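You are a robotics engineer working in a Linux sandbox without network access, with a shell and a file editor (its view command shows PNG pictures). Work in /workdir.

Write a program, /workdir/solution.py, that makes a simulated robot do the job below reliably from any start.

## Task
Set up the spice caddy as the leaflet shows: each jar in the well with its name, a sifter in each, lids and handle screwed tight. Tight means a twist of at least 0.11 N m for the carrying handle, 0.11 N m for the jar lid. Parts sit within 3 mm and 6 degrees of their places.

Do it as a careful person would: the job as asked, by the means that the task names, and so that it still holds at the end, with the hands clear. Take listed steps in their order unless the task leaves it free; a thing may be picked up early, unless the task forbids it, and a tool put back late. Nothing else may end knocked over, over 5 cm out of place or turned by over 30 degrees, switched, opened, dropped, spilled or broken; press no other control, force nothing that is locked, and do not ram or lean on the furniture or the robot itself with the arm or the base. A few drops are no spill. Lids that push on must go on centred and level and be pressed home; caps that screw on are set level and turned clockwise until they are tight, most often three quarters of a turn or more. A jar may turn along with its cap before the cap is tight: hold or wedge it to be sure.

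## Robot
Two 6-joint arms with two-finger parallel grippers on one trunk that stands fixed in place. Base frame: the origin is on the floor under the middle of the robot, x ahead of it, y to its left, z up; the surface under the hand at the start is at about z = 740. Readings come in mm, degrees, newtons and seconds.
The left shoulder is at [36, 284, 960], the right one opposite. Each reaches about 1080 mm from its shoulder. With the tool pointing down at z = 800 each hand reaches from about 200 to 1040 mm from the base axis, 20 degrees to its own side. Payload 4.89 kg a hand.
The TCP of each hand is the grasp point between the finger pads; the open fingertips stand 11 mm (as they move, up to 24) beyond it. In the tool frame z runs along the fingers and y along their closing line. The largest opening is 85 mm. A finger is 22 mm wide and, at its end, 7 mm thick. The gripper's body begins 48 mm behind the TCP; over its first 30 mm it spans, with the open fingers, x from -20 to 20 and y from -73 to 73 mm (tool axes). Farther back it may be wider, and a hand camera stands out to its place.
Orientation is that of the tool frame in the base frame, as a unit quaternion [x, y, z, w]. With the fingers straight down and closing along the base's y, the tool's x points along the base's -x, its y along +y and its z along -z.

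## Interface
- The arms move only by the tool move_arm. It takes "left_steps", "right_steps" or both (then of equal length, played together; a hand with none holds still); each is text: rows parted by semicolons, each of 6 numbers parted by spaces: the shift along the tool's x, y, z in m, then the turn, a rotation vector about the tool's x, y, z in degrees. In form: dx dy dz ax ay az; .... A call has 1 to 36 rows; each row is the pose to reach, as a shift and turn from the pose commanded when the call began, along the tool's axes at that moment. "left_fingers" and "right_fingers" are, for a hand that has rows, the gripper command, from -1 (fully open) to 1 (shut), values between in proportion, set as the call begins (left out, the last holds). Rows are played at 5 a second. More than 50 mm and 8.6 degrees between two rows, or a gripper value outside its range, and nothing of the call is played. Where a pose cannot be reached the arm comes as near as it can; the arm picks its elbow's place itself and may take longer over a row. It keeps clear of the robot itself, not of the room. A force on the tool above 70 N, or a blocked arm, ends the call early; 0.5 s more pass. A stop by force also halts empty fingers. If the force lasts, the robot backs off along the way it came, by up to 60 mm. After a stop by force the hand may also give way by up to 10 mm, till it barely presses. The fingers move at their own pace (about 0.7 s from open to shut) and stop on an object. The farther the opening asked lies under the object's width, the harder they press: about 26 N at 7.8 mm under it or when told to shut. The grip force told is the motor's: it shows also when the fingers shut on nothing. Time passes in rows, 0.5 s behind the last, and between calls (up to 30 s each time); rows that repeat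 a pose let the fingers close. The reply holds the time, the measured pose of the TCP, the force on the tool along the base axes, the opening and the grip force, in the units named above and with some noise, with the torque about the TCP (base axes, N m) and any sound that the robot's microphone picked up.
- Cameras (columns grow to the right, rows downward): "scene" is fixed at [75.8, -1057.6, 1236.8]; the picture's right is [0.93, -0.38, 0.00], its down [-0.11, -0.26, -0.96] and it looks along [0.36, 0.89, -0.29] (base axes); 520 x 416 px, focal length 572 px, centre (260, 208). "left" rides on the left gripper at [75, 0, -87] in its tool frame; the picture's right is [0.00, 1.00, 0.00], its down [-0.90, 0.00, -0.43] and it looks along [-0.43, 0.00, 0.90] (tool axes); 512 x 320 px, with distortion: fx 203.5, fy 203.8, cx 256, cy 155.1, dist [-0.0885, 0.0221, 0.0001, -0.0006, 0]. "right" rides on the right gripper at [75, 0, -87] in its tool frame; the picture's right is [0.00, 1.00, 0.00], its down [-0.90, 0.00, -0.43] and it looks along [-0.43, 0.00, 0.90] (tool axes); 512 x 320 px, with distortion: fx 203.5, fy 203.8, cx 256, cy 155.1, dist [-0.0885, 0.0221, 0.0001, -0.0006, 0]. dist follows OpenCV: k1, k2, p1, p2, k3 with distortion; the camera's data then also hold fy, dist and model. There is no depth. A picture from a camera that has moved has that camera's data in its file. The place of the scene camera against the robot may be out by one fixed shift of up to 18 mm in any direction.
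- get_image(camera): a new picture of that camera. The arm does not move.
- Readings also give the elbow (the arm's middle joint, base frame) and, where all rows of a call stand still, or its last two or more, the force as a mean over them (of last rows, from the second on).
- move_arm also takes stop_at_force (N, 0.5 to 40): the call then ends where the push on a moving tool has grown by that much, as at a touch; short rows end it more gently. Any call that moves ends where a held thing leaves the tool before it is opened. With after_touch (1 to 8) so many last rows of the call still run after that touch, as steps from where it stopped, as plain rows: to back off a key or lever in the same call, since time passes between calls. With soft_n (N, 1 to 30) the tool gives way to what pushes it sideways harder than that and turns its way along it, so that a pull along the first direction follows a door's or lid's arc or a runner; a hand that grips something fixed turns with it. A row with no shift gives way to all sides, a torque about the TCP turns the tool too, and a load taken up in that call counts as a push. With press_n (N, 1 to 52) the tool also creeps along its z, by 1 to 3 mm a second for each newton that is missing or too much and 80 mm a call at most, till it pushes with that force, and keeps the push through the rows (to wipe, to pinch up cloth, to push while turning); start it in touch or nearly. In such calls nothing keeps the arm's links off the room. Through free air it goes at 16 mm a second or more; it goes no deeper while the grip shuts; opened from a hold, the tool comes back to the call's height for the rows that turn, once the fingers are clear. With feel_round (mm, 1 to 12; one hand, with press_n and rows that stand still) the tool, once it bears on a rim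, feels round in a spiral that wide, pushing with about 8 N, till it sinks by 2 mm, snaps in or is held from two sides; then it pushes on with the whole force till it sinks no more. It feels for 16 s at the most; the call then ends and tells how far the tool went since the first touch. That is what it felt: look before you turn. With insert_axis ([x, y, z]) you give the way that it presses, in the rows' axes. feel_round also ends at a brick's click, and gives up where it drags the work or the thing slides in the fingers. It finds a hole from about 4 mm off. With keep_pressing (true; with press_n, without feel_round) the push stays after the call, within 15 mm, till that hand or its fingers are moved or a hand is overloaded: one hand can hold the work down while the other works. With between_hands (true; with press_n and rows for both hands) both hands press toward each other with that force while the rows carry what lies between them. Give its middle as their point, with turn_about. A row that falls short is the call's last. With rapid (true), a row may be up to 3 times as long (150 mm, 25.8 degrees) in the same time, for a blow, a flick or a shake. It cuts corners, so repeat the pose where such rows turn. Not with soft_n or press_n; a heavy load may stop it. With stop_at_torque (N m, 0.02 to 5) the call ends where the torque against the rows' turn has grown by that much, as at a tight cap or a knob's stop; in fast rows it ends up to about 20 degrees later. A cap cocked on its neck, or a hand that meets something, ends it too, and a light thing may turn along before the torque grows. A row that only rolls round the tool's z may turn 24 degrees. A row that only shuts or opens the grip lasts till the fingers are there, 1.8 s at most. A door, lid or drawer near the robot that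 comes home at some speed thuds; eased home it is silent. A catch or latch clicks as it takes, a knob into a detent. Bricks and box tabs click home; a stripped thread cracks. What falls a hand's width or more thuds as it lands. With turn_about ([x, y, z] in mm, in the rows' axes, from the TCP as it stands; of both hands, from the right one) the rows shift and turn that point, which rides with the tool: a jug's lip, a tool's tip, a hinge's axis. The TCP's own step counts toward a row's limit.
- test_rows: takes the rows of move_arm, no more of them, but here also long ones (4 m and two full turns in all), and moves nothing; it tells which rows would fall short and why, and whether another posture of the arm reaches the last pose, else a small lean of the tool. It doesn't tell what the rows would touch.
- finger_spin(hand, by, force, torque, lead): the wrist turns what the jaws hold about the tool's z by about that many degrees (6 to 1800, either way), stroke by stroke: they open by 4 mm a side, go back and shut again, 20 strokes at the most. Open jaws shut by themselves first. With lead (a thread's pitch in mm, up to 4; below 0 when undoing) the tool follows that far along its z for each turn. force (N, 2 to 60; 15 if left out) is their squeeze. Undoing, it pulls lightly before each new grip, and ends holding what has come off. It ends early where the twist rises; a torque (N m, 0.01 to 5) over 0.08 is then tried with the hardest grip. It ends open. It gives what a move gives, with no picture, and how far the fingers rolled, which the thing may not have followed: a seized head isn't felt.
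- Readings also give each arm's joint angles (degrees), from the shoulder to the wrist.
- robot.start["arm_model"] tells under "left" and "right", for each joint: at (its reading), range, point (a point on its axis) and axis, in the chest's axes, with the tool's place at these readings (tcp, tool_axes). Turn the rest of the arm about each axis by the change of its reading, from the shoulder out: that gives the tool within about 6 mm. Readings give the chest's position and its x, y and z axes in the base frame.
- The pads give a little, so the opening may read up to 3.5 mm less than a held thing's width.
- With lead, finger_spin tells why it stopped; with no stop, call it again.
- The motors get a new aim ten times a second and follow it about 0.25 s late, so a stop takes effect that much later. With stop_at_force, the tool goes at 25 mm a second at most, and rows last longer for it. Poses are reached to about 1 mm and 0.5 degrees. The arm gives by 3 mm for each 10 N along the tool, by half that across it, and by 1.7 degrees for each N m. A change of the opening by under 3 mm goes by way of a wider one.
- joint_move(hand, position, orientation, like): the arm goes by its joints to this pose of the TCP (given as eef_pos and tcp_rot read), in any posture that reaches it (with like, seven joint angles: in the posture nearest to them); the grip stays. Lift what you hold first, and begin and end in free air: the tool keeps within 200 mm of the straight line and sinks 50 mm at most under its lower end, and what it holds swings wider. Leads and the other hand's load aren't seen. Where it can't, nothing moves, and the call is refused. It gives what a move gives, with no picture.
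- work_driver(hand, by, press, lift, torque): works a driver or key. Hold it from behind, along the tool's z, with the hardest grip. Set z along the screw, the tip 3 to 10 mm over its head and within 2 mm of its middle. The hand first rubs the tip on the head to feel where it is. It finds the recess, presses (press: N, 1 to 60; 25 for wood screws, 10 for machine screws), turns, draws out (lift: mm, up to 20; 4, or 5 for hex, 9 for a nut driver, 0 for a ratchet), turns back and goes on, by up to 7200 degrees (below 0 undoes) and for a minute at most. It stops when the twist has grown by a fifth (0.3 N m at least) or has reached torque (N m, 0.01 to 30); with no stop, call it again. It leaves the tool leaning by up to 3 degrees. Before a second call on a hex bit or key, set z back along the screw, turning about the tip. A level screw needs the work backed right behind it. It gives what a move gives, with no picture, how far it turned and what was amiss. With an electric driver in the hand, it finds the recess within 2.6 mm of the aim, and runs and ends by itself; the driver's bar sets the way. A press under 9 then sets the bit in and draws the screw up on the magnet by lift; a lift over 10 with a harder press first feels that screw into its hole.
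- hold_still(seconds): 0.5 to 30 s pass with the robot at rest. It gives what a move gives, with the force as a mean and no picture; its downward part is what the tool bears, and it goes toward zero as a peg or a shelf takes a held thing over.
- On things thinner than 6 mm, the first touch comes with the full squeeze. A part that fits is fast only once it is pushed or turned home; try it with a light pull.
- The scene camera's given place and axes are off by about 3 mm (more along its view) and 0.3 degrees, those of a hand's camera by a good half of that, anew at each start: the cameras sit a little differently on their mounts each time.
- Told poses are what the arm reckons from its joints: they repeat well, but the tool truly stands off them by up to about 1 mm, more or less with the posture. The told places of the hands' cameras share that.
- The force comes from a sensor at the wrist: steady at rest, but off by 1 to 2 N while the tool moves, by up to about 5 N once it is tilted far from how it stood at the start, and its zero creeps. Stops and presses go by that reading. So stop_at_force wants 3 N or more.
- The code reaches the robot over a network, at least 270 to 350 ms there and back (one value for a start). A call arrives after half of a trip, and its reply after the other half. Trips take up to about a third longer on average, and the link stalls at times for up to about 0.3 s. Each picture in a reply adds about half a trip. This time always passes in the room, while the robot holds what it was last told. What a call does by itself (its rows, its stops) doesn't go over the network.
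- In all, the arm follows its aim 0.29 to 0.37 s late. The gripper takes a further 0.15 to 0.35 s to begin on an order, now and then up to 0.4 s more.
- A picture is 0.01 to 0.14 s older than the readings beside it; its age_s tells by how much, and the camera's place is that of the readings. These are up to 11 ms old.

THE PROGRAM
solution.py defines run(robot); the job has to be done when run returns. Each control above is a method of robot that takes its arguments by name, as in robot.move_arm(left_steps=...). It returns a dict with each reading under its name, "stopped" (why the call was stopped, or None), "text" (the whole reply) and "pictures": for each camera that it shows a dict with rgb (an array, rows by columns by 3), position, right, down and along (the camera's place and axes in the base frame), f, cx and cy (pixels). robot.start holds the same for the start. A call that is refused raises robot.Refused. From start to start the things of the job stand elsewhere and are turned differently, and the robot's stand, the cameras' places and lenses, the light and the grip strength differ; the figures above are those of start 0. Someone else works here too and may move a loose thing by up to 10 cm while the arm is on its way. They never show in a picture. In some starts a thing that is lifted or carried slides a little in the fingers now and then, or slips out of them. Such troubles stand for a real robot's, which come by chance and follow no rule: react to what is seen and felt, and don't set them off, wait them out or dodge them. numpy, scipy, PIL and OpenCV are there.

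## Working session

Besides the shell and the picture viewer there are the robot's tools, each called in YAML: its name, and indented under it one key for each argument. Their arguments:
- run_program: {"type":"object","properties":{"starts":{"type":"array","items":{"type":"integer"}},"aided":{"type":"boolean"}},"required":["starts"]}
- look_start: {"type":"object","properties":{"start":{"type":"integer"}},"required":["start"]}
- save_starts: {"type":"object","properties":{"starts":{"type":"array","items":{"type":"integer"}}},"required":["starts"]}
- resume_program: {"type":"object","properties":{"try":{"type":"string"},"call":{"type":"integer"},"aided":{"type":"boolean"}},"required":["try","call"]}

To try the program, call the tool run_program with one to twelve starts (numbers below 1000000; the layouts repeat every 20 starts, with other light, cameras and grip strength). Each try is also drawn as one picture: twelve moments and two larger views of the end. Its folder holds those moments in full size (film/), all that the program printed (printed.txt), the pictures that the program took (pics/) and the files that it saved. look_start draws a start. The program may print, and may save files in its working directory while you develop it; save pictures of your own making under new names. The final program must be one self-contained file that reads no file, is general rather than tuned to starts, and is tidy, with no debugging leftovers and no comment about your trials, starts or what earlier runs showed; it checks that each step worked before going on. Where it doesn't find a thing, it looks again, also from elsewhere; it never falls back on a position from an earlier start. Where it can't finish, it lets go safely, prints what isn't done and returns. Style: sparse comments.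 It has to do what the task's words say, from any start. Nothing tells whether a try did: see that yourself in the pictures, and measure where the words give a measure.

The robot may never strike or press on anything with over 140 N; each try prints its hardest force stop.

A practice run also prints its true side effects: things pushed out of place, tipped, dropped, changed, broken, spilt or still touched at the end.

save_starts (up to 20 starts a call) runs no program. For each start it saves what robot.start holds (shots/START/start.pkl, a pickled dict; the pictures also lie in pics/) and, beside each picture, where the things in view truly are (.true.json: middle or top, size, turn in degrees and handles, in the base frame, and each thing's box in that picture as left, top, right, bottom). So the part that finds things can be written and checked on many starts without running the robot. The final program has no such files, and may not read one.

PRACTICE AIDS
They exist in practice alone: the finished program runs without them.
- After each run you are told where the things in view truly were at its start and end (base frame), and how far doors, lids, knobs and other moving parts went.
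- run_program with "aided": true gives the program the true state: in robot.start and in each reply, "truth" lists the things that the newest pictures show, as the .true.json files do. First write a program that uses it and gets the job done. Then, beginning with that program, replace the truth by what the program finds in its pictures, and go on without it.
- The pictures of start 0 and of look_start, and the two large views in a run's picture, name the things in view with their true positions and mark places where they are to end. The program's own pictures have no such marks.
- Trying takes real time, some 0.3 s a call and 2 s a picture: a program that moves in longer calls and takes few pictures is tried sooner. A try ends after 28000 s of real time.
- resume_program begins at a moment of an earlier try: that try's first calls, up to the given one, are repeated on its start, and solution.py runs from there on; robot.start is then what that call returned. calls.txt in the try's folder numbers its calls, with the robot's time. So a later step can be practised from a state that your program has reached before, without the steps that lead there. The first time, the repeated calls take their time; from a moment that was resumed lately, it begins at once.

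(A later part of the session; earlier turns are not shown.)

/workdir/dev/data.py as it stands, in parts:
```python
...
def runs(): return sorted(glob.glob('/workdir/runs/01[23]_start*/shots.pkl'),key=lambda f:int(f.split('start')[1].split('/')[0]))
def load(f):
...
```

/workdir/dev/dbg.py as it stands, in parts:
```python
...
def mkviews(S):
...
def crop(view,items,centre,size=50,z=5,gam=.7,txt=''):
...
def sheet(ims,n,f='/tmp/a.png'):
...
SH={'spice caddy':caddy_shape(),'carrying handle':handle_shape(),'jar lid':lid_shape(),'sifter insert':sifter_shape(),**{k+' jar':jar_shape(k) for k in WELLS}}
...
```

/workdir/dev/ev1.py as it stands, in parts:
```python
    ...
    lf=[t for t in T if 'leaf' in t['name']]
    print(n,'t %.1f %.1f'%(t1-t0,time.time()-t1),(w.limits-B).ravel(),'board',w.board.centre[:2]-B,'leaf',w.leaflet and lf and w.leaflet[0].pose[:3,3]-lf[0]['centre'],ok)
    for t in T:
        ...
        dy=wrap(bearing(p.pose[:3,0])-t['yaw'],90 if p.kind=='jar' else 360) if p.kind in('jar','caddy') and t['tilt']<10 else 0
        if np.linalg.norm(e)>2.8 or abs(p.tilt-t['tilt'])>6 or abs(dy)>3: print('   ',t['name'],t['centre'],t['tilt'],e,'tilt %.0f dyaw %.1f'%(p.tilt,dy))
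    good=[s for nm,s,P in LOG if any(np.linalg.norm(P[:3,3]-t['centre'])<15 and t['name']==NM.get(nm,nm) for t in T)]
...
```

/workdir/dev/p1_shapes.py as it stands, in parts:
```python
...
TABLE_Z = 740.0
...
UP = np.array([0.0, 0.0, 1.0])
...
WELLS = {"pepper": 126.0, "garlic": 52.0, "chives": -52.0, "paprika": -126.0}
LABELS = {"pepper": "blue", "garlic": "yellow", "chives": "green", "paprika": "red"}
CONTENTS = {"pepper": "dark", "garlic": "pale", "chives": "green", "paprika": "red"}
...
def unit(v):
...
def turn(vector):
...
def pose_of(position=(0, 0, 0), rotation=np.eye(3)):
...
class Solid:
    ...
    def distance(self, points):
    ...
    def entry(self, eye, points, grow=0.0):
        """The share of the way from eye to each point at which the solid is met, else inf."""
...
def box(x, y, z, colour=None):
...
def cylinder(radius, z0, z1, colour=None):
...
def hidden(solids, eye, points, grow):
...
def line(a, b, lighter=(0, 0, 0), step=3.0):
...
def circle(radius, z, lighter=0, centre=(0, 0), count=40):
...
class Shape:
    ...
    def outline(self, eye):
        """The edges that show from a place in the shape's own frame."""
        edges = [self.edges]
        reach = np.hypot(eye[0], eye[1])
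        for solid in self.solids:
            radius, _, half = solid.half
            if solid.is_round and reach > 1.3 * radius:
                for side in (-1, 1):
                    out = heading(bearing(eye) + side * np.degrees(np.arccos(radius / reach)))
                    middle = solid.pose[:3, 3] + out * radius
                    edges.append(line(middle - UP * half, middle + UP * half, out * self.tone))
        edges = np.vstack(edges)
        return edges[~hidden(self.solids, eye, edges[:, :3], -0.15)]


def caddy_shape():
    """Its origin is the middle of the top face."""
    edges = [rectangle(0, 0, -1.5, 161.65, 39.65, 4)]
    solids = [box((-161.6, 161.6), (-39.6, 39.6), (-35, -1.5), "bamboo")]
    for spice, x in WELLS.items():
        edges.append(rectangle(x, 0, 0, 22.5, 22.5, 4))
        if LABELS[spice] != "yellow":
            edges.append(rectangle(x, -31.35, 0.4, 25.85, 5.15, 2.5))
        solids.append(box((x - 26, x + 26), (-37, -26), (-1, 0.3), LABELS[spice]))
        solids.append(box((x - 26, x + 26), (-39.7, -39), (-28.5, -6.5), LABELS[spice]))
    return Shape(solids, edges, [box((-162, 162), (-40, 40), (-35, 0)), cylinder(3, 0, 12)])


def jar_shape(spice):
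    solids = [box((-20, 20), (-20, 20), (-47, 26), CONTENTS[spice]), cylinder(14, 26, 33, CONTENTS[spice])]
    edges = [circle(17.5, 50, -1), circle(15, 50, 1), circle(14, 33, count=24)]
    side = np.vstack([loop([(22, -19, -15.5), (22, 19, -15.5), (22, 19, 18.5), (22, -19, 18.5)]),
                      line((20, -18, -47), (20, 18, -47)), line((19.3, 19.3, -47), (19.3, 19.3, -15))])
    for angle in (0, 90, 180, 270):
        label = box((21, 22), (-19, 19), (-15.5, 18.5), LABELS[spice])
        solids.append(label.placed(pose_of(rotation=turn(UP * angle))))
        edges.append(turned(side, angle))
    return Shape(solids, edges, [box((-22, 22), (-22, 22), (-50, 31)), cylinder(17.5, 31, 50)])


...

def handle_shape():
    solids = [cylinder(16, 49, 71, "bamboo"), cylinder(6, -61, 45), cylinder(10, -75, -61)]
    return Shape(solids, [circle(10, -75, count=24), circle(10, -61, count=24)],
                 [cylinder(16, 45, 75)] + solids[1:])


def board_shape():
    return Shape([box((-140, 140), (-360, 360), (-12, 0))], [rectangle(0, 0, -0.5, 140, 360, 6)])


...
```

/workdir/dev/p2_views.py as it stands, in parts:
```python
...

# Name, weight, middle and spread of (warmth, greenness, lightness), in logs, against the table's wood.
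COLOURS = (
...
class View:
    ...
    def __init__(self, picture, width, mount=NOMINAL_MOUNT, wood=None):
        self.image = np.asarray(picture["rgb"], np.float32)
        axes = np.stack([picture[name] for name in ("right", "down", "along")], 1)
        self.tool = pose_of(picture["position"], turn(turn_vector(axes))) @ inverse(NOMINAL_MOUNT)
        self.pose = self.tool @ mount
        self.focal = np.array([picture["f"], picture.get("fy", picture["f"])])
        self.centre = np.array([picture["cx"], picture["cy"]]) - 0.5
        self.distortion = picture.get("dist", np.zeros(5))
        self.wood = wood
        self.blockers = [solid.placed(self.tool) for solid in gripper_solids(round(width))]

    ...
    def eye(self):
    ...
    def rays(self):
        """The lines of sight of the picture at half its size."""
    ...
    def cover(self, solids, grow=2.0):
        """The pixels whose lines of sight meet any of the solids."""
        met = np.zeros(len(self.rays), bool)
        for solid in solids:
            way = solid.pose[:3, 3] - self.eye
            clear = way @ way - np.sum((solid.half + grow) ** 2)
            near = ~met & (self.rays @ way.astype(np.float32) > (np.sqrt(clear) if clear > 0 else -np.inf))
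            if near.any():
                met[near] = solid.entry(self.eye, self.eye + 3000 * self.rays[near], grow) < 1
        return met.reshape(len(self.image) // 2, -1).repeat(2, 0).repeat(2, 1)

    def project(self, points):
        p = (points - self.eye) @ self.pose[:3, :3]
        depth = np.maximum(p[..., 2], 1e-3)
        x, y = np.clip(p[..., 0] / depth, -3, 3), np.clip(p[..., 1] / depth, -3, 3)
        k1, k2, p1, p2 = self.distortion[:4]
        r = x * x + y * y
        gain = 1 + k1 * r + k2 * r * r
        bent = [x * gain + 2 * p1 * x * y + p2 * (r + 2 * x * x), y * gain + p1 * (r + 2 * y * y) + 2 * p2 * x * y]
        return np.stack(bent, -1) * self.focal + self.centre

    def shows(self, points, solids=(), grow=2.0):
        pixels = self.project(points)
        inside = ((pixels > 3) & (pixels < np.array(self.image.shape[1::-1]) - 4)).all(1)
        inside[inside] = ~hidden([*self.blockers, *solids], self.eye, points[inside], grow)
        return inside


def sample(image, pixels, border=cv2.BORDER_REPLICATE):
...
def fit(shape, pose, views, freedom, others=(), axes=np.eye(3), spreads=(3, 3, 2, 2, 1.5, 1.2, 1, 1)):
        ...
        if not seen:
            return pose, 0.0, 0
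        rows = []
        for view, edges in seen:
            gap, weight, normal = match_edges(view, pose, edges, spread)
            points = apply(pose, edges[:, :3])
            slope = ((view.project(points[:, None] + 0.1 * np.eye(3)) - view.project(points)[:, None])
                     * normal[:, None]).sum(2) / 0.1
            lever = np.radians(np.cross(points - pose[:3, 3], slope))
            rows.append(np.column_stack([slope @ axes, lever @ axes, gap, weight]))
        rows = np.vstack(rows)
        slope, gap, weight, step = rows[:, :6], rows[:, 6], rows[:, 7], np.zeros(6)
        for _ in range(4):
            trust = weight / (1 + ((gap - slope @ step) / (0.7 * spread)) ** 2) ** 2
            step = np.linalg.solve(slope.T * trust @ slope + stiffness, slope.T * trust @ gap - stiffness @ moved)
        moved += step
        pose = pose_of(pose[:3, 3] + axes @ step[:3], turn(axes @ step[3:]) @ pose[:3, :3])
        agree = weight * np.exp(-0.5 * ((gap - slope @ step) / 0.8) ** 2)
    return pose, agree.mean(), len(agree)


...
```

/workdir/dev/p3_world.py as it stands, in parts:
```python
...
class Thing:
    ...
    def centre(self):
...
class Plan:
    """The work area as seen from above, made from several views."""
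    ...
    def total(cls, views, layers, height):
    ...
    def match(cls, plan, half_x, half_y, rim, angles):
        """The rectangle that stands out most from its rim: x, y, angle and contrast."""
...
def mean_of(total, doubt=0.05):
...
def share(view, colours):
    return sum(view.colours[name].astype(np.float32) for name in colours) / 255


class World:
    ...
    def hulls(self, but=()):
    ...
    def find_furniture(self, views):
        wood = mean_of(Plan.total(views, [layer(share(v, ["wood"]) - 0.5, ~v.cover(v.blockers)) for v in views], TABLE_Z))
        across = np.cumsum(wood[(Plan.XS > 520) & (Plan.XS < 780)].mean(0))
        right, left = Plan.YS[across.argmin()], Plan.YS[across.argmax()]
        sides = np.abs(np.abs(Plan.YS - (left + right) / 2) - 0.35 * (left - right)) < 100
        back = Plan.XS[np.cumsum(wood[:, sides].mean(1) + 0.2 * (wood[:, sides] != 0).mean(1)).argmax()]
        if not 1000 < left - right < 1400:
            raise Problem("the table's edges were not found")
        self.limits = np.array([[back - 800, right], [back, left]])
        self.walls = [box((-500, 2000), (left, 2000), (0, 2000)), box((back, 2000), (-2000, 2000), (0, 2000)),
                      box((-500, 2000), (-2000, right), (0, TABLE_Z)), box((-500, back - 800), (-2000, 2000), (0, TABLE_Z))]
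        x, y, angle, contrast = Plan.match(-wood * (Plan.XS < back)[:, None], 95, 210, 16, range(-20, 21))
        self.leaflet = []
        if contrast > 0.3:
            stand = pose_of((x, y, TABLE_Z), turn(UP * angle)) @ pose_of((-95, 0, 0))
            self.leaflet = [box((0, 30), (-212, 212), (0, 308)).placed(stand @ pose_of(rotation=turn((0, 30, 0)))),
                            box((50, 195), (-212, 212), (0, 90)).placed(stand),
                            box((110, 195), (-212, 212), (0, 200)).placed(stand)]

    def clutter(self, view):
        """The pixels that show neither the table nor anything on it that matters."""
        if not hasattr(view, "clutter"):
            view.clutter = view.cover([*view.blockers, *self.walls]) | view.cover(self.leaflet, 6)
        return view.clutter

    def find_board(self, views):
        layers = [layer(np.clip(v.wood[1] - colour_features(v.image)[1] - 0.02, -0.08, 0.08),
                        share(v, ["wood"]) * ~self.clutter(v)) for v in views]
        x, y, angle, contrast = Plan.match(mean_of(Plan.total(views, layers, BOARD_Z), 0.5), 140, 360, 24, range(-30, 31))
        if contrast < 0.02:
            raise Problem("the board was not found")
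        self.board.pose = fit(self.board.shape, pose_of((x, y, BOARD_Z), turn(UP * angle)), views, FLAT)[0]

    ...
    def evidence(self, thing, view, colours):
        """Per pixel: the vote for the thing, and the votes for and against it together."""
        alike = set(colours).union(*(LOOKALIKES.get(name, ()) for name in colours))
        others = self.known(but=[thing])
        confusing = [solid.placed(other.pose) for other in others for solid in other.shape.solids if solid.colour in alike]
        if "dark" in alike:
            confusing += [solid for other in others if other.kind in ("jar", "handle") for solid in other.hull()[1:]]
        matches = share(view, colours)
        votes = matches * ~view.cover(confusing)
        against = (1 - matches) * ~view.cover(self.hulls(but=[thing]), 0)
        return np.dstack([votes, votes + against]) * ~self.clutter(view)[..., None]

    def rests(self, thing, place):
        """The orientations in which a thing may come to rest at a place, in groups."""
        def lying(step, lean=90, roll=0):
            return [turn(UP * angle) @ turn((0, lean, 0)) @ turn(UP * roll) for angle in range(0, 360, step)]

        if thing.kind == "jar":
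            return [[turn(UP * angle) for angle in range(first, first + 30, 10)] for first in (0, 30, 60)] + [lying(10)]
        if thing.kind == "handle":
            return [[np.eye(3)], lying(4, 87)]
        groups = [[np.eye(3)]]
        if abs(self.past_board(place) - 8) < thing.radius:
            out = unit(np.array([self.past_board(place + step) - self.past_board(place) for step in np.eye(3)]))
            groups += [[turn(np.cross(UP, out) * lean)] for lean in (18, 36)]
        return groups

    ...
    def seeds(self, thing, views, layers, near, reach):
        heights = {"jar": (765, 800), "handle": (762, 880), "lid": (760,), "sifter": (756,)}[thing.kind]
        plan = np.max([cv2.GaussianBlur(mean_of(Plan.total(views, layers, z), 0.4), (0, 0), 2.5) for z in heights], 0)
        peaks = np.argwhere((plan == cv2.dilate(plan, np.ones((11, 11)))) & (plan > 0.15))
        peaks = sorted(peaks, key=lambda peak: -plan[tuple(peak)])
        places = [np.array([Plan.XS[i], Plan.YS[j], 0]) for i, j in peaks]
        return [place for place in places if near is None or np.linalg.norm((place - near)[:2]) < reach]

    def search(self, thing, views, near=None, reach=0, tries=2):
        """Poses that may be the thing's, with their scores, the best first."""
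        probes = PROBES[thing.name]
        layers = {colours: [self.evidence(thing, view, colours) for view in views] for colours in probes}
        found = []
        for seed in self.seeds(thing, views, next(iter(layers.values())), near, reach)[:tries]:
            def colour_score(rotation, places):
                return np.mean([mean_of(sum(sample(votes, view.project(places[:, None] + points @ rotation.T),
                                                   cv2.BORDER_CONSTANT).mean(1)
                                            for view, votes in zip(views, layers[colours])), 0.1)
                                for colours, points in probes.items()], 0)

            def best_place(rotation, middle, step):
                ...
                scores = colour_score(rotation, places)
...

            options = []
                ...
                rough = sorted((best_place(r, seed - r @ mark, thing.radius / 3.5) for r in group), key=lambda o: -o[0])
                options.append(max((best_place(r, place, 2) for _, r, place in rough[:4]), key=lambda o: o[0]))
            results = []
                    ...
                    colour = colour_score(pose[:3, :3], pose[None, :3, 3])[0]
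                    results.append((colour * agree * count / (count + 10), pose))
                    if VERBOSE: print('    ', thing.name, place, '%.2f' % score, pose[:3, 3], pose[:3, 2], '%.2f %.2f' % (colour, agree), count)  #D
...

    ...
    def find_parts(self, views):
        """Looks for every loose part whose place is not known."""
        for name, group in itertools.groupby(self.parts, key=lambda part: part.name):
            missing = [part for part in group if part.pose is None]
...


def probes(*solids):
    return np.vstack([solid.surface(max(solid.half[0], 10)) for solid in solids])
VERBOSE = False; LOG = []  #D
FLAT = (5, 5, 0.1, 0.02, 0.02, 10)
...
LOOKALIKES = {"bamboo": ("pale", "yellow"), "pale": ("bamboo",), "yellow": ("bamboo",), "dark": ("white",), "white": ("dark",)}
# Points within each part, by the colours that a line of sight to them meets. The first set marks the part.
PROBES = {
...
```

View /tmp/a.png

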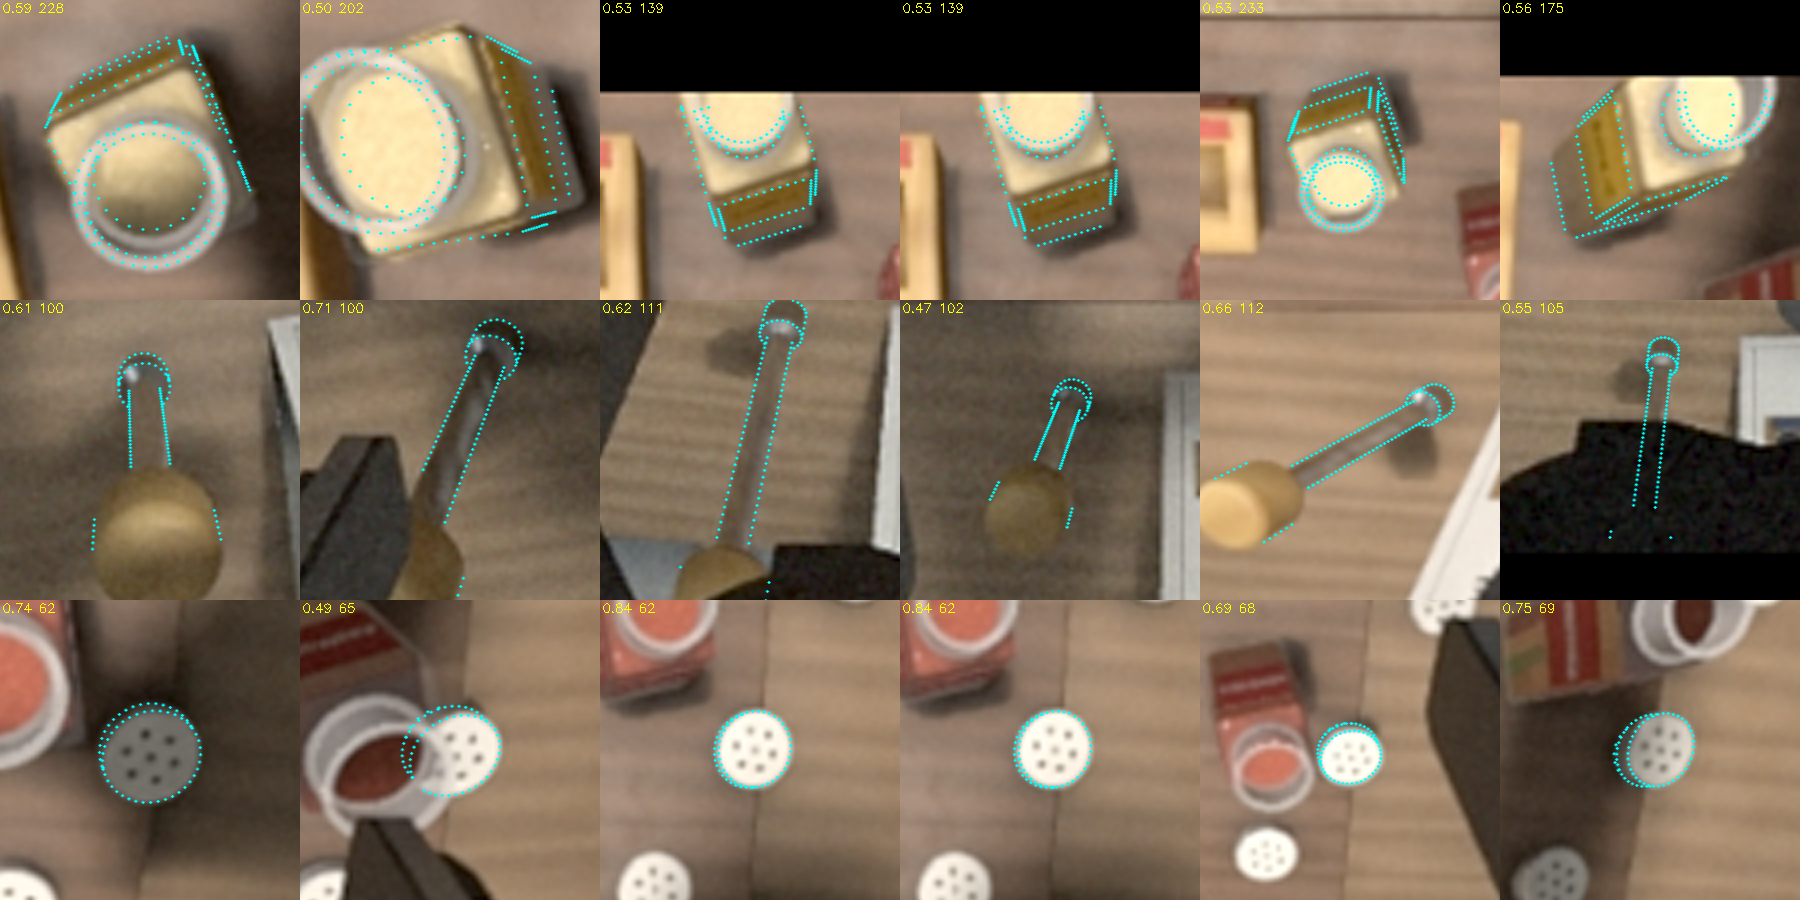

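```bash
cd /workdir/dev; python3 - <<'E'
s=open('p1_shapes.py').read()
s=s.replace('''        edges = np.vstack(edges)
        return edges[~hidden(self.solids, eye, edges[:, :3], -0.15)]
''','''        edges = np.vstack(edges)
        return edges[~hidden(self.solids, eye, edges[:, :3], -0.15)]


class HandleShape(Shape):
    def __init__(self):
        solids = [cylinder(16, 50, 70, "bamboo"), cylinder(6, -61, 45), cylinder(10, -75, -61)]
        super().__init__(solids, [circle(10, -75, count=24), circle(10, -61, count=24)], [cylinder(16, 45, 75)] + solids[1:])

    def outline(self, eye):
        """Adds the outline of the knob, whose rims are rounded."""
        sight = unit(UP * 60 - eye)
        side = unit(np.cross(sight, UP + 1e-6))
        out = circle(1, 0, count=48)[:, :2] @ [side, np.cross(sight, side)]
        for _ in range(3):
            points = UP * (60 + 10 * np.sign(out[:, 2:])) + 11 * unit(out * (1, 1, 0)) + 5 * out
            sight = unit(points - eye)
            out = unit(out - sight * (out * sight).sum(1, keepdims=True))
        rest = super().outline(eye)
        rest = rest[~hidden([cylinder(14.5, 46.5, 73.5)], eye, rest[:, :3], 0)]
        return np.vstack([rest, np.hstack([points, np.cross(sight, out), 0 * out])])
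''')
a=s.index("def handle_shape");b=s.index("def board_shape")
s=s[:a]+s[b:]
s=s.replace('''line((20, -18, -47), (20, 18, -47)), line((19.3, 19.3, -47), (19.3, 19.3, -15))])''','''line((20, -18, -47), (20, 18, -47)), line((20, -18, 26), (20, 18, 26)),
                      line((19.9, 19.9, -47), (19.9, 19.9, -15), step=6)])''')
open('p1_shapes.py','w').write(s)
s=open('p2_views.py').read()
s=s.replace("(pixels < np.array(self.image.shape[1::-1]) - 4)","(pixels < (self.image.shape[1] - 4, PALM_ROW))")
s=s.replace("# Name, weight","PALM_ROW = 276\n# Name, weight")
open('p2_views.py','w').write(s)
s=open('dbg.py').read().replace('handle_shape()','HandleShape()');open('dbg.py','w').write(s)
s=open('p3_world.py').read().replace('handle_shape()','HandleShape()')
a=s.index("    def clutter");b=s.index("    def find_board")
s=s[:a]+'''    def masks(self, view):
        """The pixels that the hand leaves free, and those of them that have the table behind them."""
        if view.masks is None:
            free = view.free()
            view.masks = free, free & ~view.cover(self.walls) & ~view.cover(self.leaflet, 6)
        return view.masks

'''+s[b:]
s=s.replace("~self.clutter(v)","self.masks(v)[1]").replace("~v.cover(v.blockers)","v.free()")
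s=s.replace('''        votes = matches * ~view.cover(confusing)
        against = (1 - matches) * ~view.cover(self.hulls(but=[thing]), 0)
        return np.dstack([votes, votes + against]) * ~self.clutter(view)[..., None]''','''        free, on_table = self.masks(view)
        votes = matches * (~view.cover(confusing) & (on_table if "dark" in alike else free))
        against = (1 - matches) * (~view.cover(self.hulls(but=[thing]), 0) & free)
        return np.dstack([votes, votes + against])''')
s=s.replace('''        return [place for place in places if near is None or np.linalg.norm((place - near)[:2]) < reach]''','''        return [place for place in places if (near is None or np.linalg.norm((place - near)[:2]) < reach)
                and all(solid.distance(place[None] + UP * TABLE_Z)[0] > 5 for solid in self.walls + self.leaflet)]''')
s=s.replace('''                return np.mean([mean_of(sum(sample(votes, view.project(places[:, None] + points @ rotation.T),
                                                   cv2.BORDER_CONSTANT).mean(1)
                                            for view, votes in zip(views, layers[colours])), 0.1)
                                for colours, points in probes.items()], 0)''','''                scores = [mean_of(sum(sample(votes, view.project(places[:, None] + points @ rotation.T),
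                                             cv2.BORDER_CONSTANT).mean(1) for view, votes in zip(views, layers[colours])), 0.1)
                          for colours, points in probes.items()]
                return scores[0] * np.prod([0.5 + 0.5 * np.tanh(4 * score) for score in scores[1:]], 0)''')
s=s.replace('''        for seed in self.seeds(thing, views, next(iter(layers.values())), near, reach)[:tries]:''','''        for seed in self.seeds(thing, views, list(layers.values()), near, reach)[:tries]:''')
s=s.replace('''        plan = np.max([cv2.GaussianBlur(mean_of(Plan.total(views, layers, z), 0.4), (0, 0), 2.5) for z in heights], 0)''','''        layers = layers if thing.kind == "jar" else layers[:1]
        plans = [np.mean([mean_of(Plan.total(views, votes, z), 0.4) for votes in layers], 0) for z in heights]
        plan = np.max([cv2.GaussianBlur(plan, (0, 0), 2.5) for plan in plans], 0)''')
a=s.index("        for name, group in itertools");b=s.index("def probes")
s=s[:a]+'''        for group in [[part] for part in (*self.jars, self.handle)] + [self.sifters + self.lids]:
            missing = [part for part in group if part.pose is None]
            found = [(score, name, pose) for name, part in {part.name: part for part in missing}.items()
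                     for score, pose in self.search(part, views, tries=len(missing) + 2)]
            for score, name, pose in sorted(found, key=lambda entry: -entry[0]):
                if VERBOSE: print('  cand', name, pose[:3, 3], '%.2f' % score)  #D
                takers = [part for part in missing if part.name == name and part.pose is None]
                apart = all(solid.distance(pose[None, :3, 3])[0] > 3 for solid in self.hulls(but=[self.caddy]))
                if apart: LOG.append((name, score, pose))  #D
                if takers and score > 0.25 and apart:
                    takers[0].pose = pose


'''+s[b:]
a=s.index("# Points within each part")
s=s[:a]+'''NEUTRAL = ("dark", "white")
# Points within each part, by the colours that a line of sight to them meets. Later sets show only in part.
PROBES = {
    "lid": {NEUTRAL: probes(cylinder(20.5, -11, 11))},
    "sifter": {NEUTRAL: probes(cylinder(15.5, 0, 6.5))},
    "handle": {("bamboo", "pale"): probes(cylinder(14, 49, 71)), NEUTRAL: probes(cylinder(3, -72, 30))},
    **{f"{spice} jar": {(LABELS[spice], CONTENTS[spice], *LOOKALIKES.get(CONTENTS[spice], ())):
                        probes(box((-19, 19), (-19, 19), (-46, 25))),
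                        (LABELS[spice],): probes(box((-21, 21), (-21, 21), (-10, 12)))} for spice in WELLS},
}
'''
open('p3_world.py','w').write(s)
s=open('p2_views.py').read()
s=s.replace("        self.wood = wood\n","        self.wood, self.masks = wood, None\n")
s=s.replace('''    def project(self''','''    def free(self):
        free = ~self.cover(self.blockers)
        free[PALM_ROW:] = False
        return free

    def project(self''')
open('p2_views.py','w').write(s)
s=open('ev1.py').read()
s=s.replace("np.linalg.norm(e)>2.8 or abs(p.tilt-t['tilt'])>6 or abs(dy)>3","np.linalg.norm(e)>5 or abs(p.tilt-t['tilt'])>10 or abs(dy)>5").replace(",(w.limits-B).ravel(),'board',w.board.centre[:2]-B,'leaf',w.leaflet and lf and w.leaflet[0].pose[:3,3]-lf[0]['centre']",",'leaf',w.leaflet and lf and w.leaflet[0].pose[:2,3]-lf[0]['centre'][:2]")
open('ev1.py','w').write(s)
s=open('p3_world.py').read()
s=s.replace("Plan.match(-wood * (Plan.XS < back)[:, None], 95, 210, 16, range(-20, 21))","Plan.match(-wood * inside, 95, 210, 16, range(-20, 21))")
s=s.replace("        x, y, angle, contrast = Plan.match(-wood","        inside = (Plan.XS[:, None] < back) & (Plan.XS[:, None] > back - 400) & (Plan.YS > right) & (Plan.YS < left)\n        x, y, angle, contrast = Plan.match(-wood")
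s=s.replace('''                return scores[0] * np.prod(''','''                if thing.kind == "handle" and rotation[2, 2] > 0.9:
                    return scores[0]
                return scores[0] * np.prod(''')
open('p3_world.py','w').write(s)
E
(python3 ev1.py 21 22 23 24 25 26 27 > /tmp/o1.txt &  python3 ev1.py 28 29 30 31 32 33 36 39 > /tmp/o2.txt; wait); cat /tmp/o1.txt /tmp/o2.txt
```

```text
21 t 3.3 10.1 leaf [-9.01 -1.  ] True
    sifter insert [614.0, 475.0, 747.0] 0 [ 88.39 -48.5   12.01] tilt 0 dyaw 0.0
   MISSING pepper jar [475.0, 44.0, 762.0]
    jar lid [587.0, -308.0, 752.0] 0 [108.92  10.52   7.35] tilt 22 dyaw 0.0
    min good 0.25 bad [('handle', 0.15), ('handle', 0.09), ('sifter', 0.3), ('lid', 0.16), ('sifter', 0.14), ('lid', 0.12), ('sifter', 0.05)]
22 t 3.7 9.9 leaf [-3.01  1.09] True
    sifter insert [626.0, 406.0, 747.0] 0 [ 0.16 -0.08  3.61] tilt 18 dyaw 0.0
    min good 0.25 bad [('chives jar', 0.18), ('handle', 0.18)]
23 t 3.4 12.9 leaf [-6.01  4.  ] True
    min good 0.27 bad [('paprika jar', 0.25), ('handle', 0.13), ('handle', 0.06), ('lid', 0.06)]
24 t 3.8 11.7 leaf [-6.01 -9.17] True
    jar lid [678.0, -419.0, 752.0] 0 [-68.88  98.19  12.04] tilt 0 dyaw 0.0
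    min good 0.24 bad [('handle', 0.1), ('handle', 0.06), ('sifter', 0.23)]
25 t 3.6 10.6 leaf [-9.    1.26] True
    sifter insert [647.0, 473.0, 747.0] 0 [ -79.43 -181.23   11.95] tilt 0 dyaw 0.0
    jar lid [801.0, -215.0, 752.0] 0 [-222.63  -88.69    5.47] tilt 17 dyaw 0.0
    min good 0.26 bad [('paprika jar', 0.14), ('paprika jar', 0.13), ('handle', 0.08), ('sifter', 0.32)]
26 t 3.2 9.6 leaf [-7.01 -0.09] True
    jar lid [715.0, -398.0, 760.0] 23 [ 53.95 165.13   3.98] tilt 0 dyaw 0.0
    min good 0.23 bad [('paprika jar', 0.21), ('handle', 0.13), ('handle', 0.05), ('sifter', 0.23)]
27 t 3.1 10.5 leaf [-8.01  3.  ] True
    paprika jar [922.0, -220.0, 762.0] 90 [-22.66 -10.85  27.99] tilt 0 dyaw 0.0
   MISSING garlic jar [636.0, 500.0, 762.0]
    min good 0.26 bad [('garlic jar', 0.17), ('garlic jar', 0.17), ('paprika jar', 0.27), ('handle', 0.13), ('handle', 0.07), ('lid', 0.12), ('lid', 0.09), ('lid', 0.06)]
28 t 3.5 11.7 leaf [-3.01  5.17] True
   MISSING garlic jar [507.0, 252.0, 762.0]
    carrying handle [511.0, -139.0, 753.0] 87 [ 3.21 -3.99  0.64] tilt 87 dyaw 0.0
    jar lid [870.0, -363.0, 764.0] 0 [-132.11  -17.99   -0.01] tilt 0 dyaw 0.0
    min good 0.13 bad [('handle', 0.11), ('handle', 0.05), ('sifter', 0.19), ('sifter', 0.15), ('lid', 0.1), ('lid', 0.07)]
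29 t 3.1 12.3 leaf [-7.01 -0.17] True
    jar lid [741.0, -342.0, 764.0] 0 [-256.8     0.34   -5.11] tilt 19 dyaw 0.0
    min good 0.23 bad [('handle', 0.05), ('sifter', 0.23), ('lid', 0.22)]
30 t 3.4 12.3 leaf [-4.01  2.83] True
    jar lid [841.0, -353.0, 759.0] 20 [-188.06  -45.29   -0.66] tilt 22 dyaw 0.0
    min good 0.17 bad [('chives jar', 0.08), ('paprika jar', 0.27), ('handle', 0.07), ('sifter', 0.27), ('lid', 0.11), ('lid', 0.09)]
31 t 2.9 8.6 leaf [-5.01 -2.  ] True
   MISSING garlic jar [768.0, 214.0, 802.0]
    sifter insert [551.0, 325.0, 759.0] 0 [ 3.29 -0.02  1.62] tilt 18 dyaw 0.0
    min good 0.24 bad [('chives jar', 0.06), ('handle', 0.14), ('handle', 0.07)]
32 t 3.4 10.0 leaf [-4.    0.26] True
    sifter insert [619.0, 497.0, 753.0] 34 [ 60.69 -66.54   6.02] tilt 0 dyaw 0.0
    sifter insert [763.0, 494.0, 754.0] 41 [-83.31 -63.54   5.02] tilt 0 dyaw 0.0
    min good 0.27 bad [('handle', 0.05)]
33 t 2.9 9.3 leaf [-6.    0.74] True
    min good 0.29 bad [('paprika jar', 0.26), ('paprika jar', 0.16), ('handle', 0.16)]
36 t 3.2 9.0 leaf [-6.01  1.83] True
    chives jar [546.0, -412.0, 790.0] 0 [-0.42  2.95  9.63] tilt 5 dyaw 2.2
   MISSING garlic jar [701.0, 153.0, 802.0]
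    min good 0.25 bad [('handle', 0.07), ('handle', 0.06), ('lid', 0.05)]
39 t 3.4 10.4 leaf [-5.01  0.09] True
   MISSING pepper jar [699.0, 437.0, 762.0]
    min good 0.10 bad [('paprika jar', 0.25), ('paprika jar', 0.22), ('handle', 0.11), ('handle', 0.05), ('lid', 0.07)]
```

```bash
cd /workdir/dev; python3 - <<'E'
s=open('p2_views.py').read()
s=s.replace('''                met[near] = solid.entry(self.eye, self.eye + 3000 * self.rays[near], grow) < 1''','''                rays = self.rays[near]
                ends = self.eye + rays * (self.eye[2] - TABLE_Z + 5) / np.maximum(-rays[:, 2:], 0.05)
                met[near] = solid.entry(self.eye, ends, grow) < 1''').replace("meet any of the solids.","meet any of the solids above the table.")
open('p2_views.py','w').write(s)
s=open('p3_world.py').read()
s=s.replace("colour * agree * count / (count + 10)","colour * (agree - 0.2) * count / (count + 10)").replace("score > 0.25 and apart","score > 0.12 and apart")
open('p3_world.py','w').write(s)
E
(python3 ev1.py 21 22 23 24 25 26 27 > /tmp/o1.txt &  python3 ev1.py 28 29 30 31 32 33 36 39 > /tmp/o2.txt; wait); cat /tmp/o1.txt /tmp/o2.txt
```

```text
21 t 3.3 10.2 leaf [-9.01 -1.  ] True
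   MISSING pepper jar [475.0, 44.0, 762.0]
    min good 0.10 bad [('lid', 0.07)]
22 t 3.5 10.3 leaf [-3.01  1.09] True
    sifter insert [626.0, 406.0, 747.0] 0 [ 0.16 -0.08  3.61] tilt 18 dyaw 0.0
    min good 0.16 bad []
23 t 2.6 10.1 leaf [-6.01  4.  ] True
    min good 0.23 bad [('paprika jar', 0.08)]
24 t 3.9 11.9 leaf [-6.01 -9.17] True
    min good 0.16 bad []
25 t 4.0 11.5 leaf [-9.    1.26] True
    min good 0.14 bad [('paprika jar', 0.06)]
26 t 3.8 11.8 leaf [-7.01 -0.09] True
    min good 0.16 bad []
27 t 3.6 11.8 leaf [-8.01  3.  ] True
   MISSING paprika jar [922.0, -220.0, 762.0]
   MISSING garlic jar [636.0, 500.0, 762.0]
    min good 0.25 bad [('lid', 0.08), ('lid', 0.06)]
28 t 3.1 9.7 leaf [-3.01  5.17] True
   MISSING garlic jar [507.0, 252.0, 762.0]
   MISSING carrying handle [511.0, -139.0, 753.0]
    min good 0.07 bad []
29 t 3.5 10.6 leaf [-7.01 -0.17] True
    min good 0.18 bad []
30 t 2.8 12.1 leaf [-4.01  2.83] True
    min good 0.13 bad [('paprika jar', 0.09), ('lid', 0.06)]
31 t 3.9 12.1 leaf [-5.01 -2.  ] True
   MISSING garlic jar [768.0, 214.0, 802.0]
    sifter insert [551.0, 325.0, 759.0] 0 [ 3.29 -0.02  1.85] tilt 18 dyaw 0.0
   MISSING carrying handle [910.0, -238.0, 753.0]
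    min good 0.11 bad []
32 t 4.0 11.2 leaf [-4.    0.26] True
    min good 0.16 bad []
33 t 3.0 10.3 leaf [-6.    0.74] True
    min good 0.22 bad [('paprika jar', 0.12)]
36 t 3.0 11.4 leaf [-6.01  1.83] True
    chives jar [546.0, -412.0, 790.0] 0 [-0.42  2.95  9.63] tilt 5 dyaw 2.2
    min good 0.14 bad []
39 t 3.1 10.1 leaf [-5.01  0.09] True
   MISSING pepper jar [699.0, 437.0, 762.0]
    min good 0.18 bad [('pepper jar', 0.1), ('paprika jar', 0.07), ('lid', 0.09), ('lid', 0.06)]
```

```bash
cd /workdir/dev; cat > /tmp/t.py <<'E'
import sys; sys.path.insert(0,'/workdir/dev')
from dbg import *
ims=[]
for f in runs():
    n,S,T=load(f)
    if n not in (21,27,28,39): continue
    V,M=mkviews(S)
    for t in T:
        if t['tilt']<60 or t['name'] not in SH: continue
        sh=SH[t['name']];c=np.array(t['centre'],float)
        W=sorted([v for v in V if v.shows(c[None])[0]],key=lambda v:np.linalg.norm(v.eye-c))
        P,a,m=max((fit(sh,pose_of(c,turn(UP*a)@turn([0,t['tilt'],0])),W[:4],FLAT) for a in range(0,360,10)),key=lambda r:r[1])
        print(n,t['name'],P[:3,3]-c,a)
        for v in (W[:1]+[v for v in W if v.tag=='survey'])[:3]:
            Q,a,m=fit(sh,P,[v],FLAT)
            ims.append(crop(v,[(sh,Q)],P[:3,3],37.5,4,txt='%d %.2f %d'%(n,a,m)))
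sheet(ims,6)
E
python3 /tmp/t.py; python3 ev1.py 27 39 v| grep "jar" | cut -c1-140 | grep -v chives | head -40
```

```text
21 pepper jar [-1.09  0.4   0.04] 0.5545824216184753
27 paprika jar [ 1.71 -0.36 -0.  ] 0.4212673338903985
27 garlic jar [ 0.71  1.25 -0.02] 0.46139154352124107
28 garlic jar [ 1.97  0.09 -0.02] 0.39941602616755334
28 carrying handle [ 0.84 -1.11  0.  ] 0.28054477515679194
39 pepper jar [-0.79  1.52  0.03] 0.5319571401270267
     pepper jar [621.71 273.71 802.  ] 0.85 [621.28 272.5  801.96] [-0. -0.  1.] 0.84 0.56 1326
     pepper jar [621.71 275.71 802.  ] 0.80 [621.28 272.57 801.96] [-0. -0.  1.] 0.84 0.56 1335
     pepper jar [621.71 275.71 802.  ] 0.83 [621.28 272.51 801.96] [ 0. -0.  1.] 0.84 0.56 1325
     pepper jar [628.23 277.54 774.  ] 0.72 [629.14 273.19 774.  ] [-0.99  0.12 -0.  ] 0.71 0.22 1470
     pepper jar [ 768. -226.  802.] 0.21 [ 767.91 -224.83  801.99] [-0.  0.  1.] 0.20 0.14 1641
     pepper jar [ 765.71 -226.    802.  ] 0.20 [ 767.85 -224.67  801.98] [-0.  0.  1.] 0.20 0.13 1582
     pepper jar [ 765.71 -226.    802.  ] 0.21 [ 764.19 -227.66  802.  ] [-0. -0.  1.] 0.20 0.12 1620
     pepper jar [ 768.   -223.93  774.  ] 0.19 [ 768.05 -223.55  774.  ] [ 0.09 -1.   -0.  ] 0.19 0.13 1531
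     pepper jar [ 640. -252.  802.] 0.21 [ 638.77 -249.66  802.  ] [-0.  0.  1.] 0.20 0.13 1632
     pepper jar [ 642. -254.  802.] 0.21 [ 640.24 -248.7   802.  ] [-0.  0.  1.] 0.20 0.13 1589
     pepper jar [ 648.29 -252.    802.  ] 0.21 [ 640.91 -249.99  801.99] [0. 0. 1.] 0.20 0.13 1619
     pepper jar [ 666.61 -275.32  774.  ] 0.20 [ 660.65 -273.56  773.99] [ 0.72 -0.7   0.  ] 0.19 0.15 1446
  cand pepper jar [621.28 272.5  801.96] 0.30
  cand pepper jar [ 660.65 -273.56  773.99] -0.01
  cand pepper jar [ 767.91 -224.83  801.99] -0.01
     garlic jar [640.   501.43 790.  ] 0.64 [639.26 504.46 790.01] [ 0. -0.  1.] 0.57 0.20 826
     garlic jar [636.   501.43 790.  ] 0.62 [638.58 504.3  790.01] [ 0. -0.  1.] 0.58 0.19 849
     garlic jar [634.   501.43 790.  ] 0.62 [633.46 504.53 790.  ] [-0. -0.  1.] 0.58 0.17 838
     garlic jar [638.18 515.77 762.  ] 0.71 [636.86 516.18 762.  ] [-0.09  1.    0.  ] 0.69 0.25 863
     garlic jar [644.29 488.   790.  ] 0.67 [641.36 486.03 790.  ] [0. 0. 1.] 0.63 0.19 861
     garlic jar [636.   490.29 790.  ] 0.67 [635.64 489.57 790.  ] [ 0. -0.  1.] 0.67 0.12 851
     garlic jar [636.   490.29 790.  ] 0.68 [638.   489.92 790.  ] [-0.  0.  1.] 0.64 0.16 857
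     garlic jar [638.18 512.91 762.  ] 0.70 [636.87 515.79 762.  ] [-0.09  1.    0.  ] 0.69 0.25 864
     garlic jar [1057.43 -112.57  790.  ] 0.19 [1060.12 -113.46  790.  ] [0. 0. 1.] 0.16 0.16 293
     garlic jar [1068.   -108.57  790.  ] 0.19 [1069.34 -109.32  790.  ] [-0.  0.  1.] 0.18 0.15 291
     garlic jar [1065.71 -114.57  790.  ] 0.19 [1061.33 -112.95  790.  ] [-0. -0.  1.] 0.16 0.20 286
     garlic jar [1068.18 -120.91  762.  ] 0.21 [1081.52 -128.79  762.01] [-0.33 -0.94  0.  ] 0.17 0.19 464
  cand garlic jar [636.87 515.79 762.  ] 0.04
  cand garlic jar [636.86 516.18 762.  ] 0.03
  cand garlic jar [1061.33 -112.95  790.  ] 0.00
     paprika jar [ 902.29 -227.71  790.  ] 1.38 [ 899.17 -229.72  790.  ] [-0. -0.  1.] 1.36 0.20 1004
     paprika jar [ 902.29 -227.71  790.  ] 1.36 [ 899.34 -230.85  789.99] [-0. -0.  1.] 1.36 0.20 974
     paprika jar [ 906.29 -223.43  790.  ] 1.31 [ 910.09 -228.3   790.  ] [ 0. -0.  1.] 1.23 0.15 974
     paprika jar [ 846.57 -229.71  802.  ] 0.18 [ 844.63 -228.92  801.6 ] [-0.02 -0.07  1.  ] 0.17 0.08 1090
     paprika jar [ 846.57 -223.71  802.  ] 0.22 [ 846.87 -225.04  801.92] [ 0.   -0.04  1.  ] 0.24 0.08 1082
     paprika jar [ 846.57 -225.71  802.  ] 0.23 [ 846.98 -225.51  801.78] [ 0.01 -0.05  1.  ] 0.24 0.08 1085
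     paprika jar [ 856.44 -226.12  774.  ] 0.26 [ 858.45 -222.81  773.97] [0.93 0.36 0.05] 0.28 0.10 1241
     paprika jar [1064.29  278.57  790.  ] 0.05 [1065.23  275.11  790.  ] [-0. -0.  1.] 0.03 0.10 534
     paprika jar [1043.43  276.57  790.  ] 0.05 [1043.16  280.68  790.  ] [-0.  0.  1.] 0.03 0.10 457
     paprika jar [1051.71  274.57  790.  ] 0.04 [1050.1   275.67  790.  ] [-0.  0.  1.] 0.04 0.12 458
```

View /tmp/a.png

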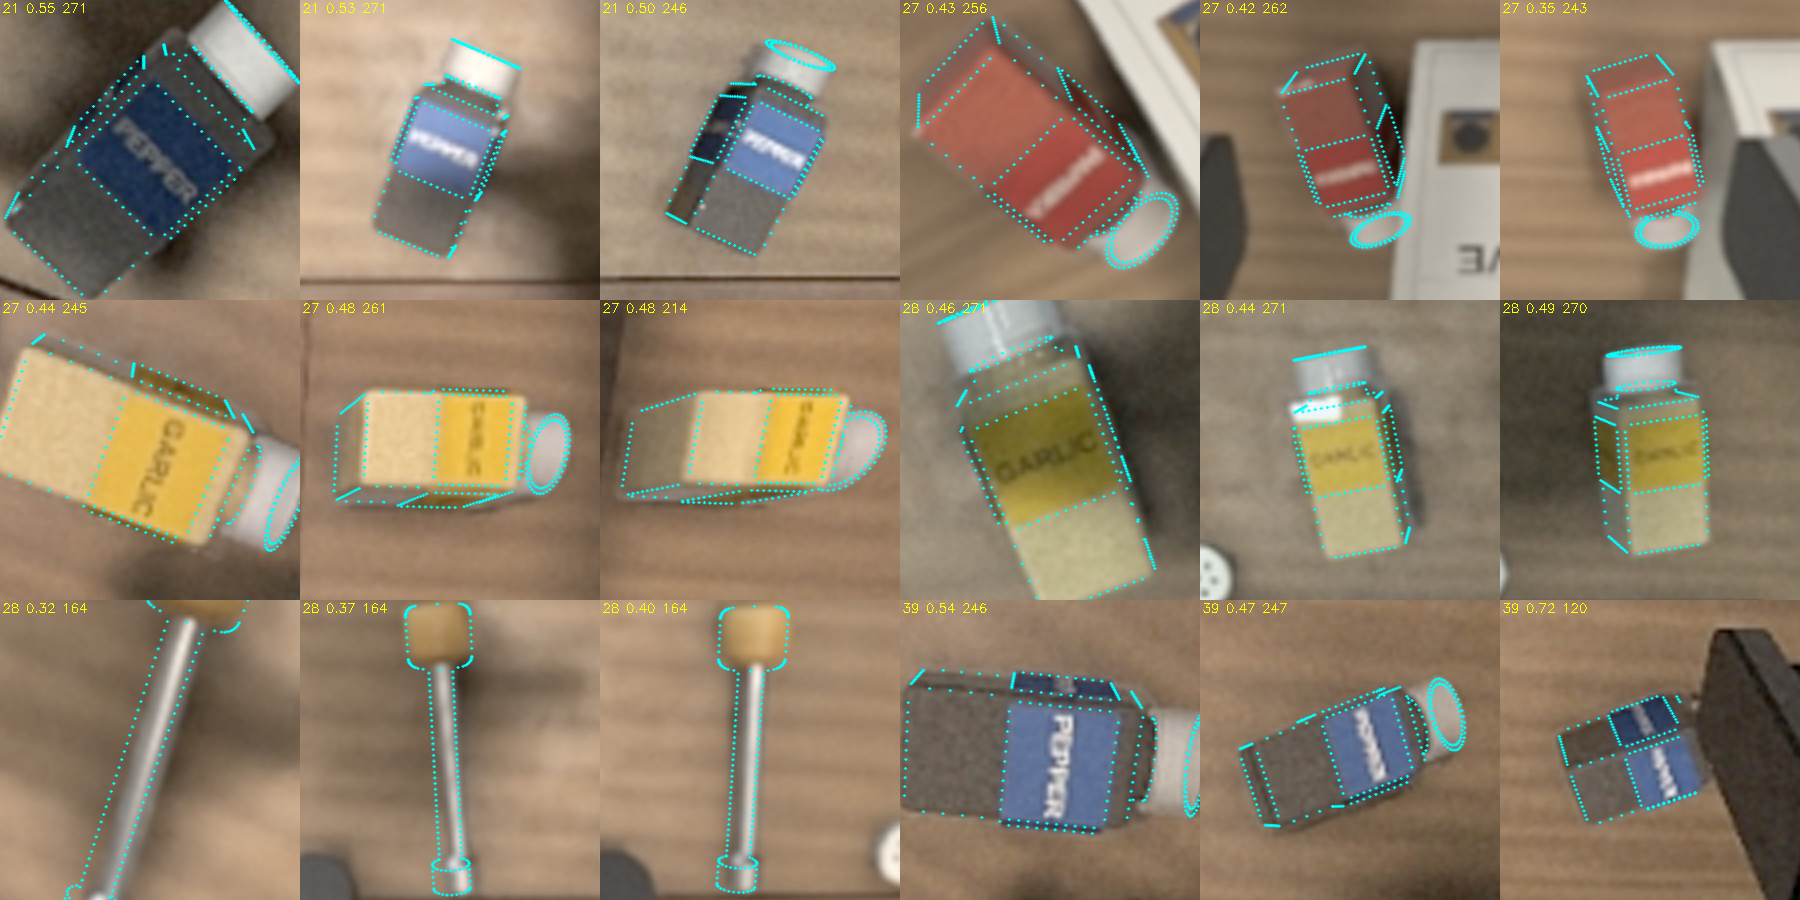

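```bash
cd /workdir/dev; python3 - <<'E'
s=open('p2_views.py').read()
s=s.replace('''            lever = np.radians''','''            across = np.linalg.norm(np.cross(unit(points - view.eye), edges[:, 3:6] @ pose[:3, :3].T), axis=1)
            lever = np.radians''')
s=s.replace("lever @ axes, gap, weight])","lever @ axes, gap, weight * across, across])")
s=s.replace("    return pose, agree.mean(), len(agree)","    return pose, agree.sum() / rows[:, 8].sum(), len(agree)")
open('p2_views.py','w').write(s)
s=open('p3_world.py').read()
s=s.replace("for name in colours) / 255","for name in set(colours)) / 255")
s=s.replace('''        def lying(step, lean=90, roll=0):
            return [turn(UP * angle) @ turn((0, lean, 0)) @ turn(UP * roll) for angle in range(0, 360, step)]
''','''        def spun(lean, span, step, groups):
            return np.split(np.array([turn(UP * angle) @ turn((0, lean, 0)) for angle in range(0, span, step)]), groups)
''')
s=s.replace("return [[turn(UP * angle) for angle in range(first, first + 30, 10)] for first in (0, 30, 60)] + [lying(10)]","return spun(0, 90, 15, 2) + spun(90, 360, 10, 4)")
s=s.replace("return [[np.eye(3)], lying(4, 87)]","return [[np.eye(3)]] + spun(87, 360, 3, 1)")
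s=s.replace("options.append(max((best_place(r, place, 2) for _, r, place in rough[:4]), key=lambda o: o[0]))","options.append(max((best_place(r, best_place(r, place, 4)[2], 1.5) for _, r, place in rough[:3]),\n                                   key=lambda o: o[0]))")
s=s.replace("colour * (agree - 0.2) * count","colour * (agree - 0.17) * count").replace("score > 0.12 and apart","score > 0.11 and apart")
open('p3_world.py','w').write(s)
E
(python3 ev1.py 21 22 23 24 25 26 27 > /tmp/o1.txt &  python3 ev1.py 28 29 30 31 32 33 36 39 > /tmp/o2.txt; wait); cat /tmp/o1.txt /tmp/o2.txt
```

```text
21 t 4.2 13.8 leaf [-9.01 -1.  ] True
    min good 0.16 bad []
22 t 3.4 14.6 leaf [-3.01  1.09] True
    min good 0.18 bad [('handle', 0.08)]
23 t 4.8 16.1 leaf [-6.01  4.  ] True
    min good 0.25 bad [('chives jar', 0.09), ('lid', 0.07)]
24 t 4.5 17.0 leaf [-6.01 -9.17] True
    min good 0.18 bad [('handle', 0.06)]
25 t 5.7 19.5 leaf [-9.    1.26] True
    min good 0.16 bad []
26 t 4.9 17.4 leaf [-7.01 -0.09] True
    min good 0.18 bad []
27 t 3.6 15.5 leaf [-8.01  3.  ] True
   MISSING paprika jar [922.0, -220.0, 762.0]
   MISSING garlic jar [636.0, 500.0, 762.0]
    min good 0.06 bad [('lid', 0.1), ('lid', 0.07)]
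28 t 3.8 15.5 leaf [-3.01  5.17] True
    min good 0.17 bad []
29 t 4.0 14.8 leaf [-7.01 -0.17] True
    min good 0.19 bad []
30 t 4.4 19.4 leaf [-4.01  2.83] True
    min good 0.17 bad [('paprika jar', 0.06), ('lid', 0.06)]
31 t 4.3 18.3 leaf [-5.01 -2.  ] True
    sifter insert [551.0, 325.0, 759.0] 0 [ 3.29 -0.02  1.21] tilt 18 dyaw 0.0
    min good 0.13 bad []
32 t 5.0 14.8 leaf [-4.    0.26] True
    min good 0.16 bad []
33 t 4.7 18.9 leaf [-6.    0.74] True
    min good 0.24 bad [('paprika jar', 0.12), ('paprika jar', 0.12), ('lid', 0.08)]
36 t 4.2 16.0 leaf [-6.01  1.83] True
    chives jar [546.0, -412.0, 790.0] 0 [0.14 6.68 9.94] tilt 3 dyaw 8.2
    min good 0.16 bad []
39 t 4.5 14.0 leaf [-5.01  0.09] True
    min good 0.14 bad [('paprika jar', 0.05)]
```

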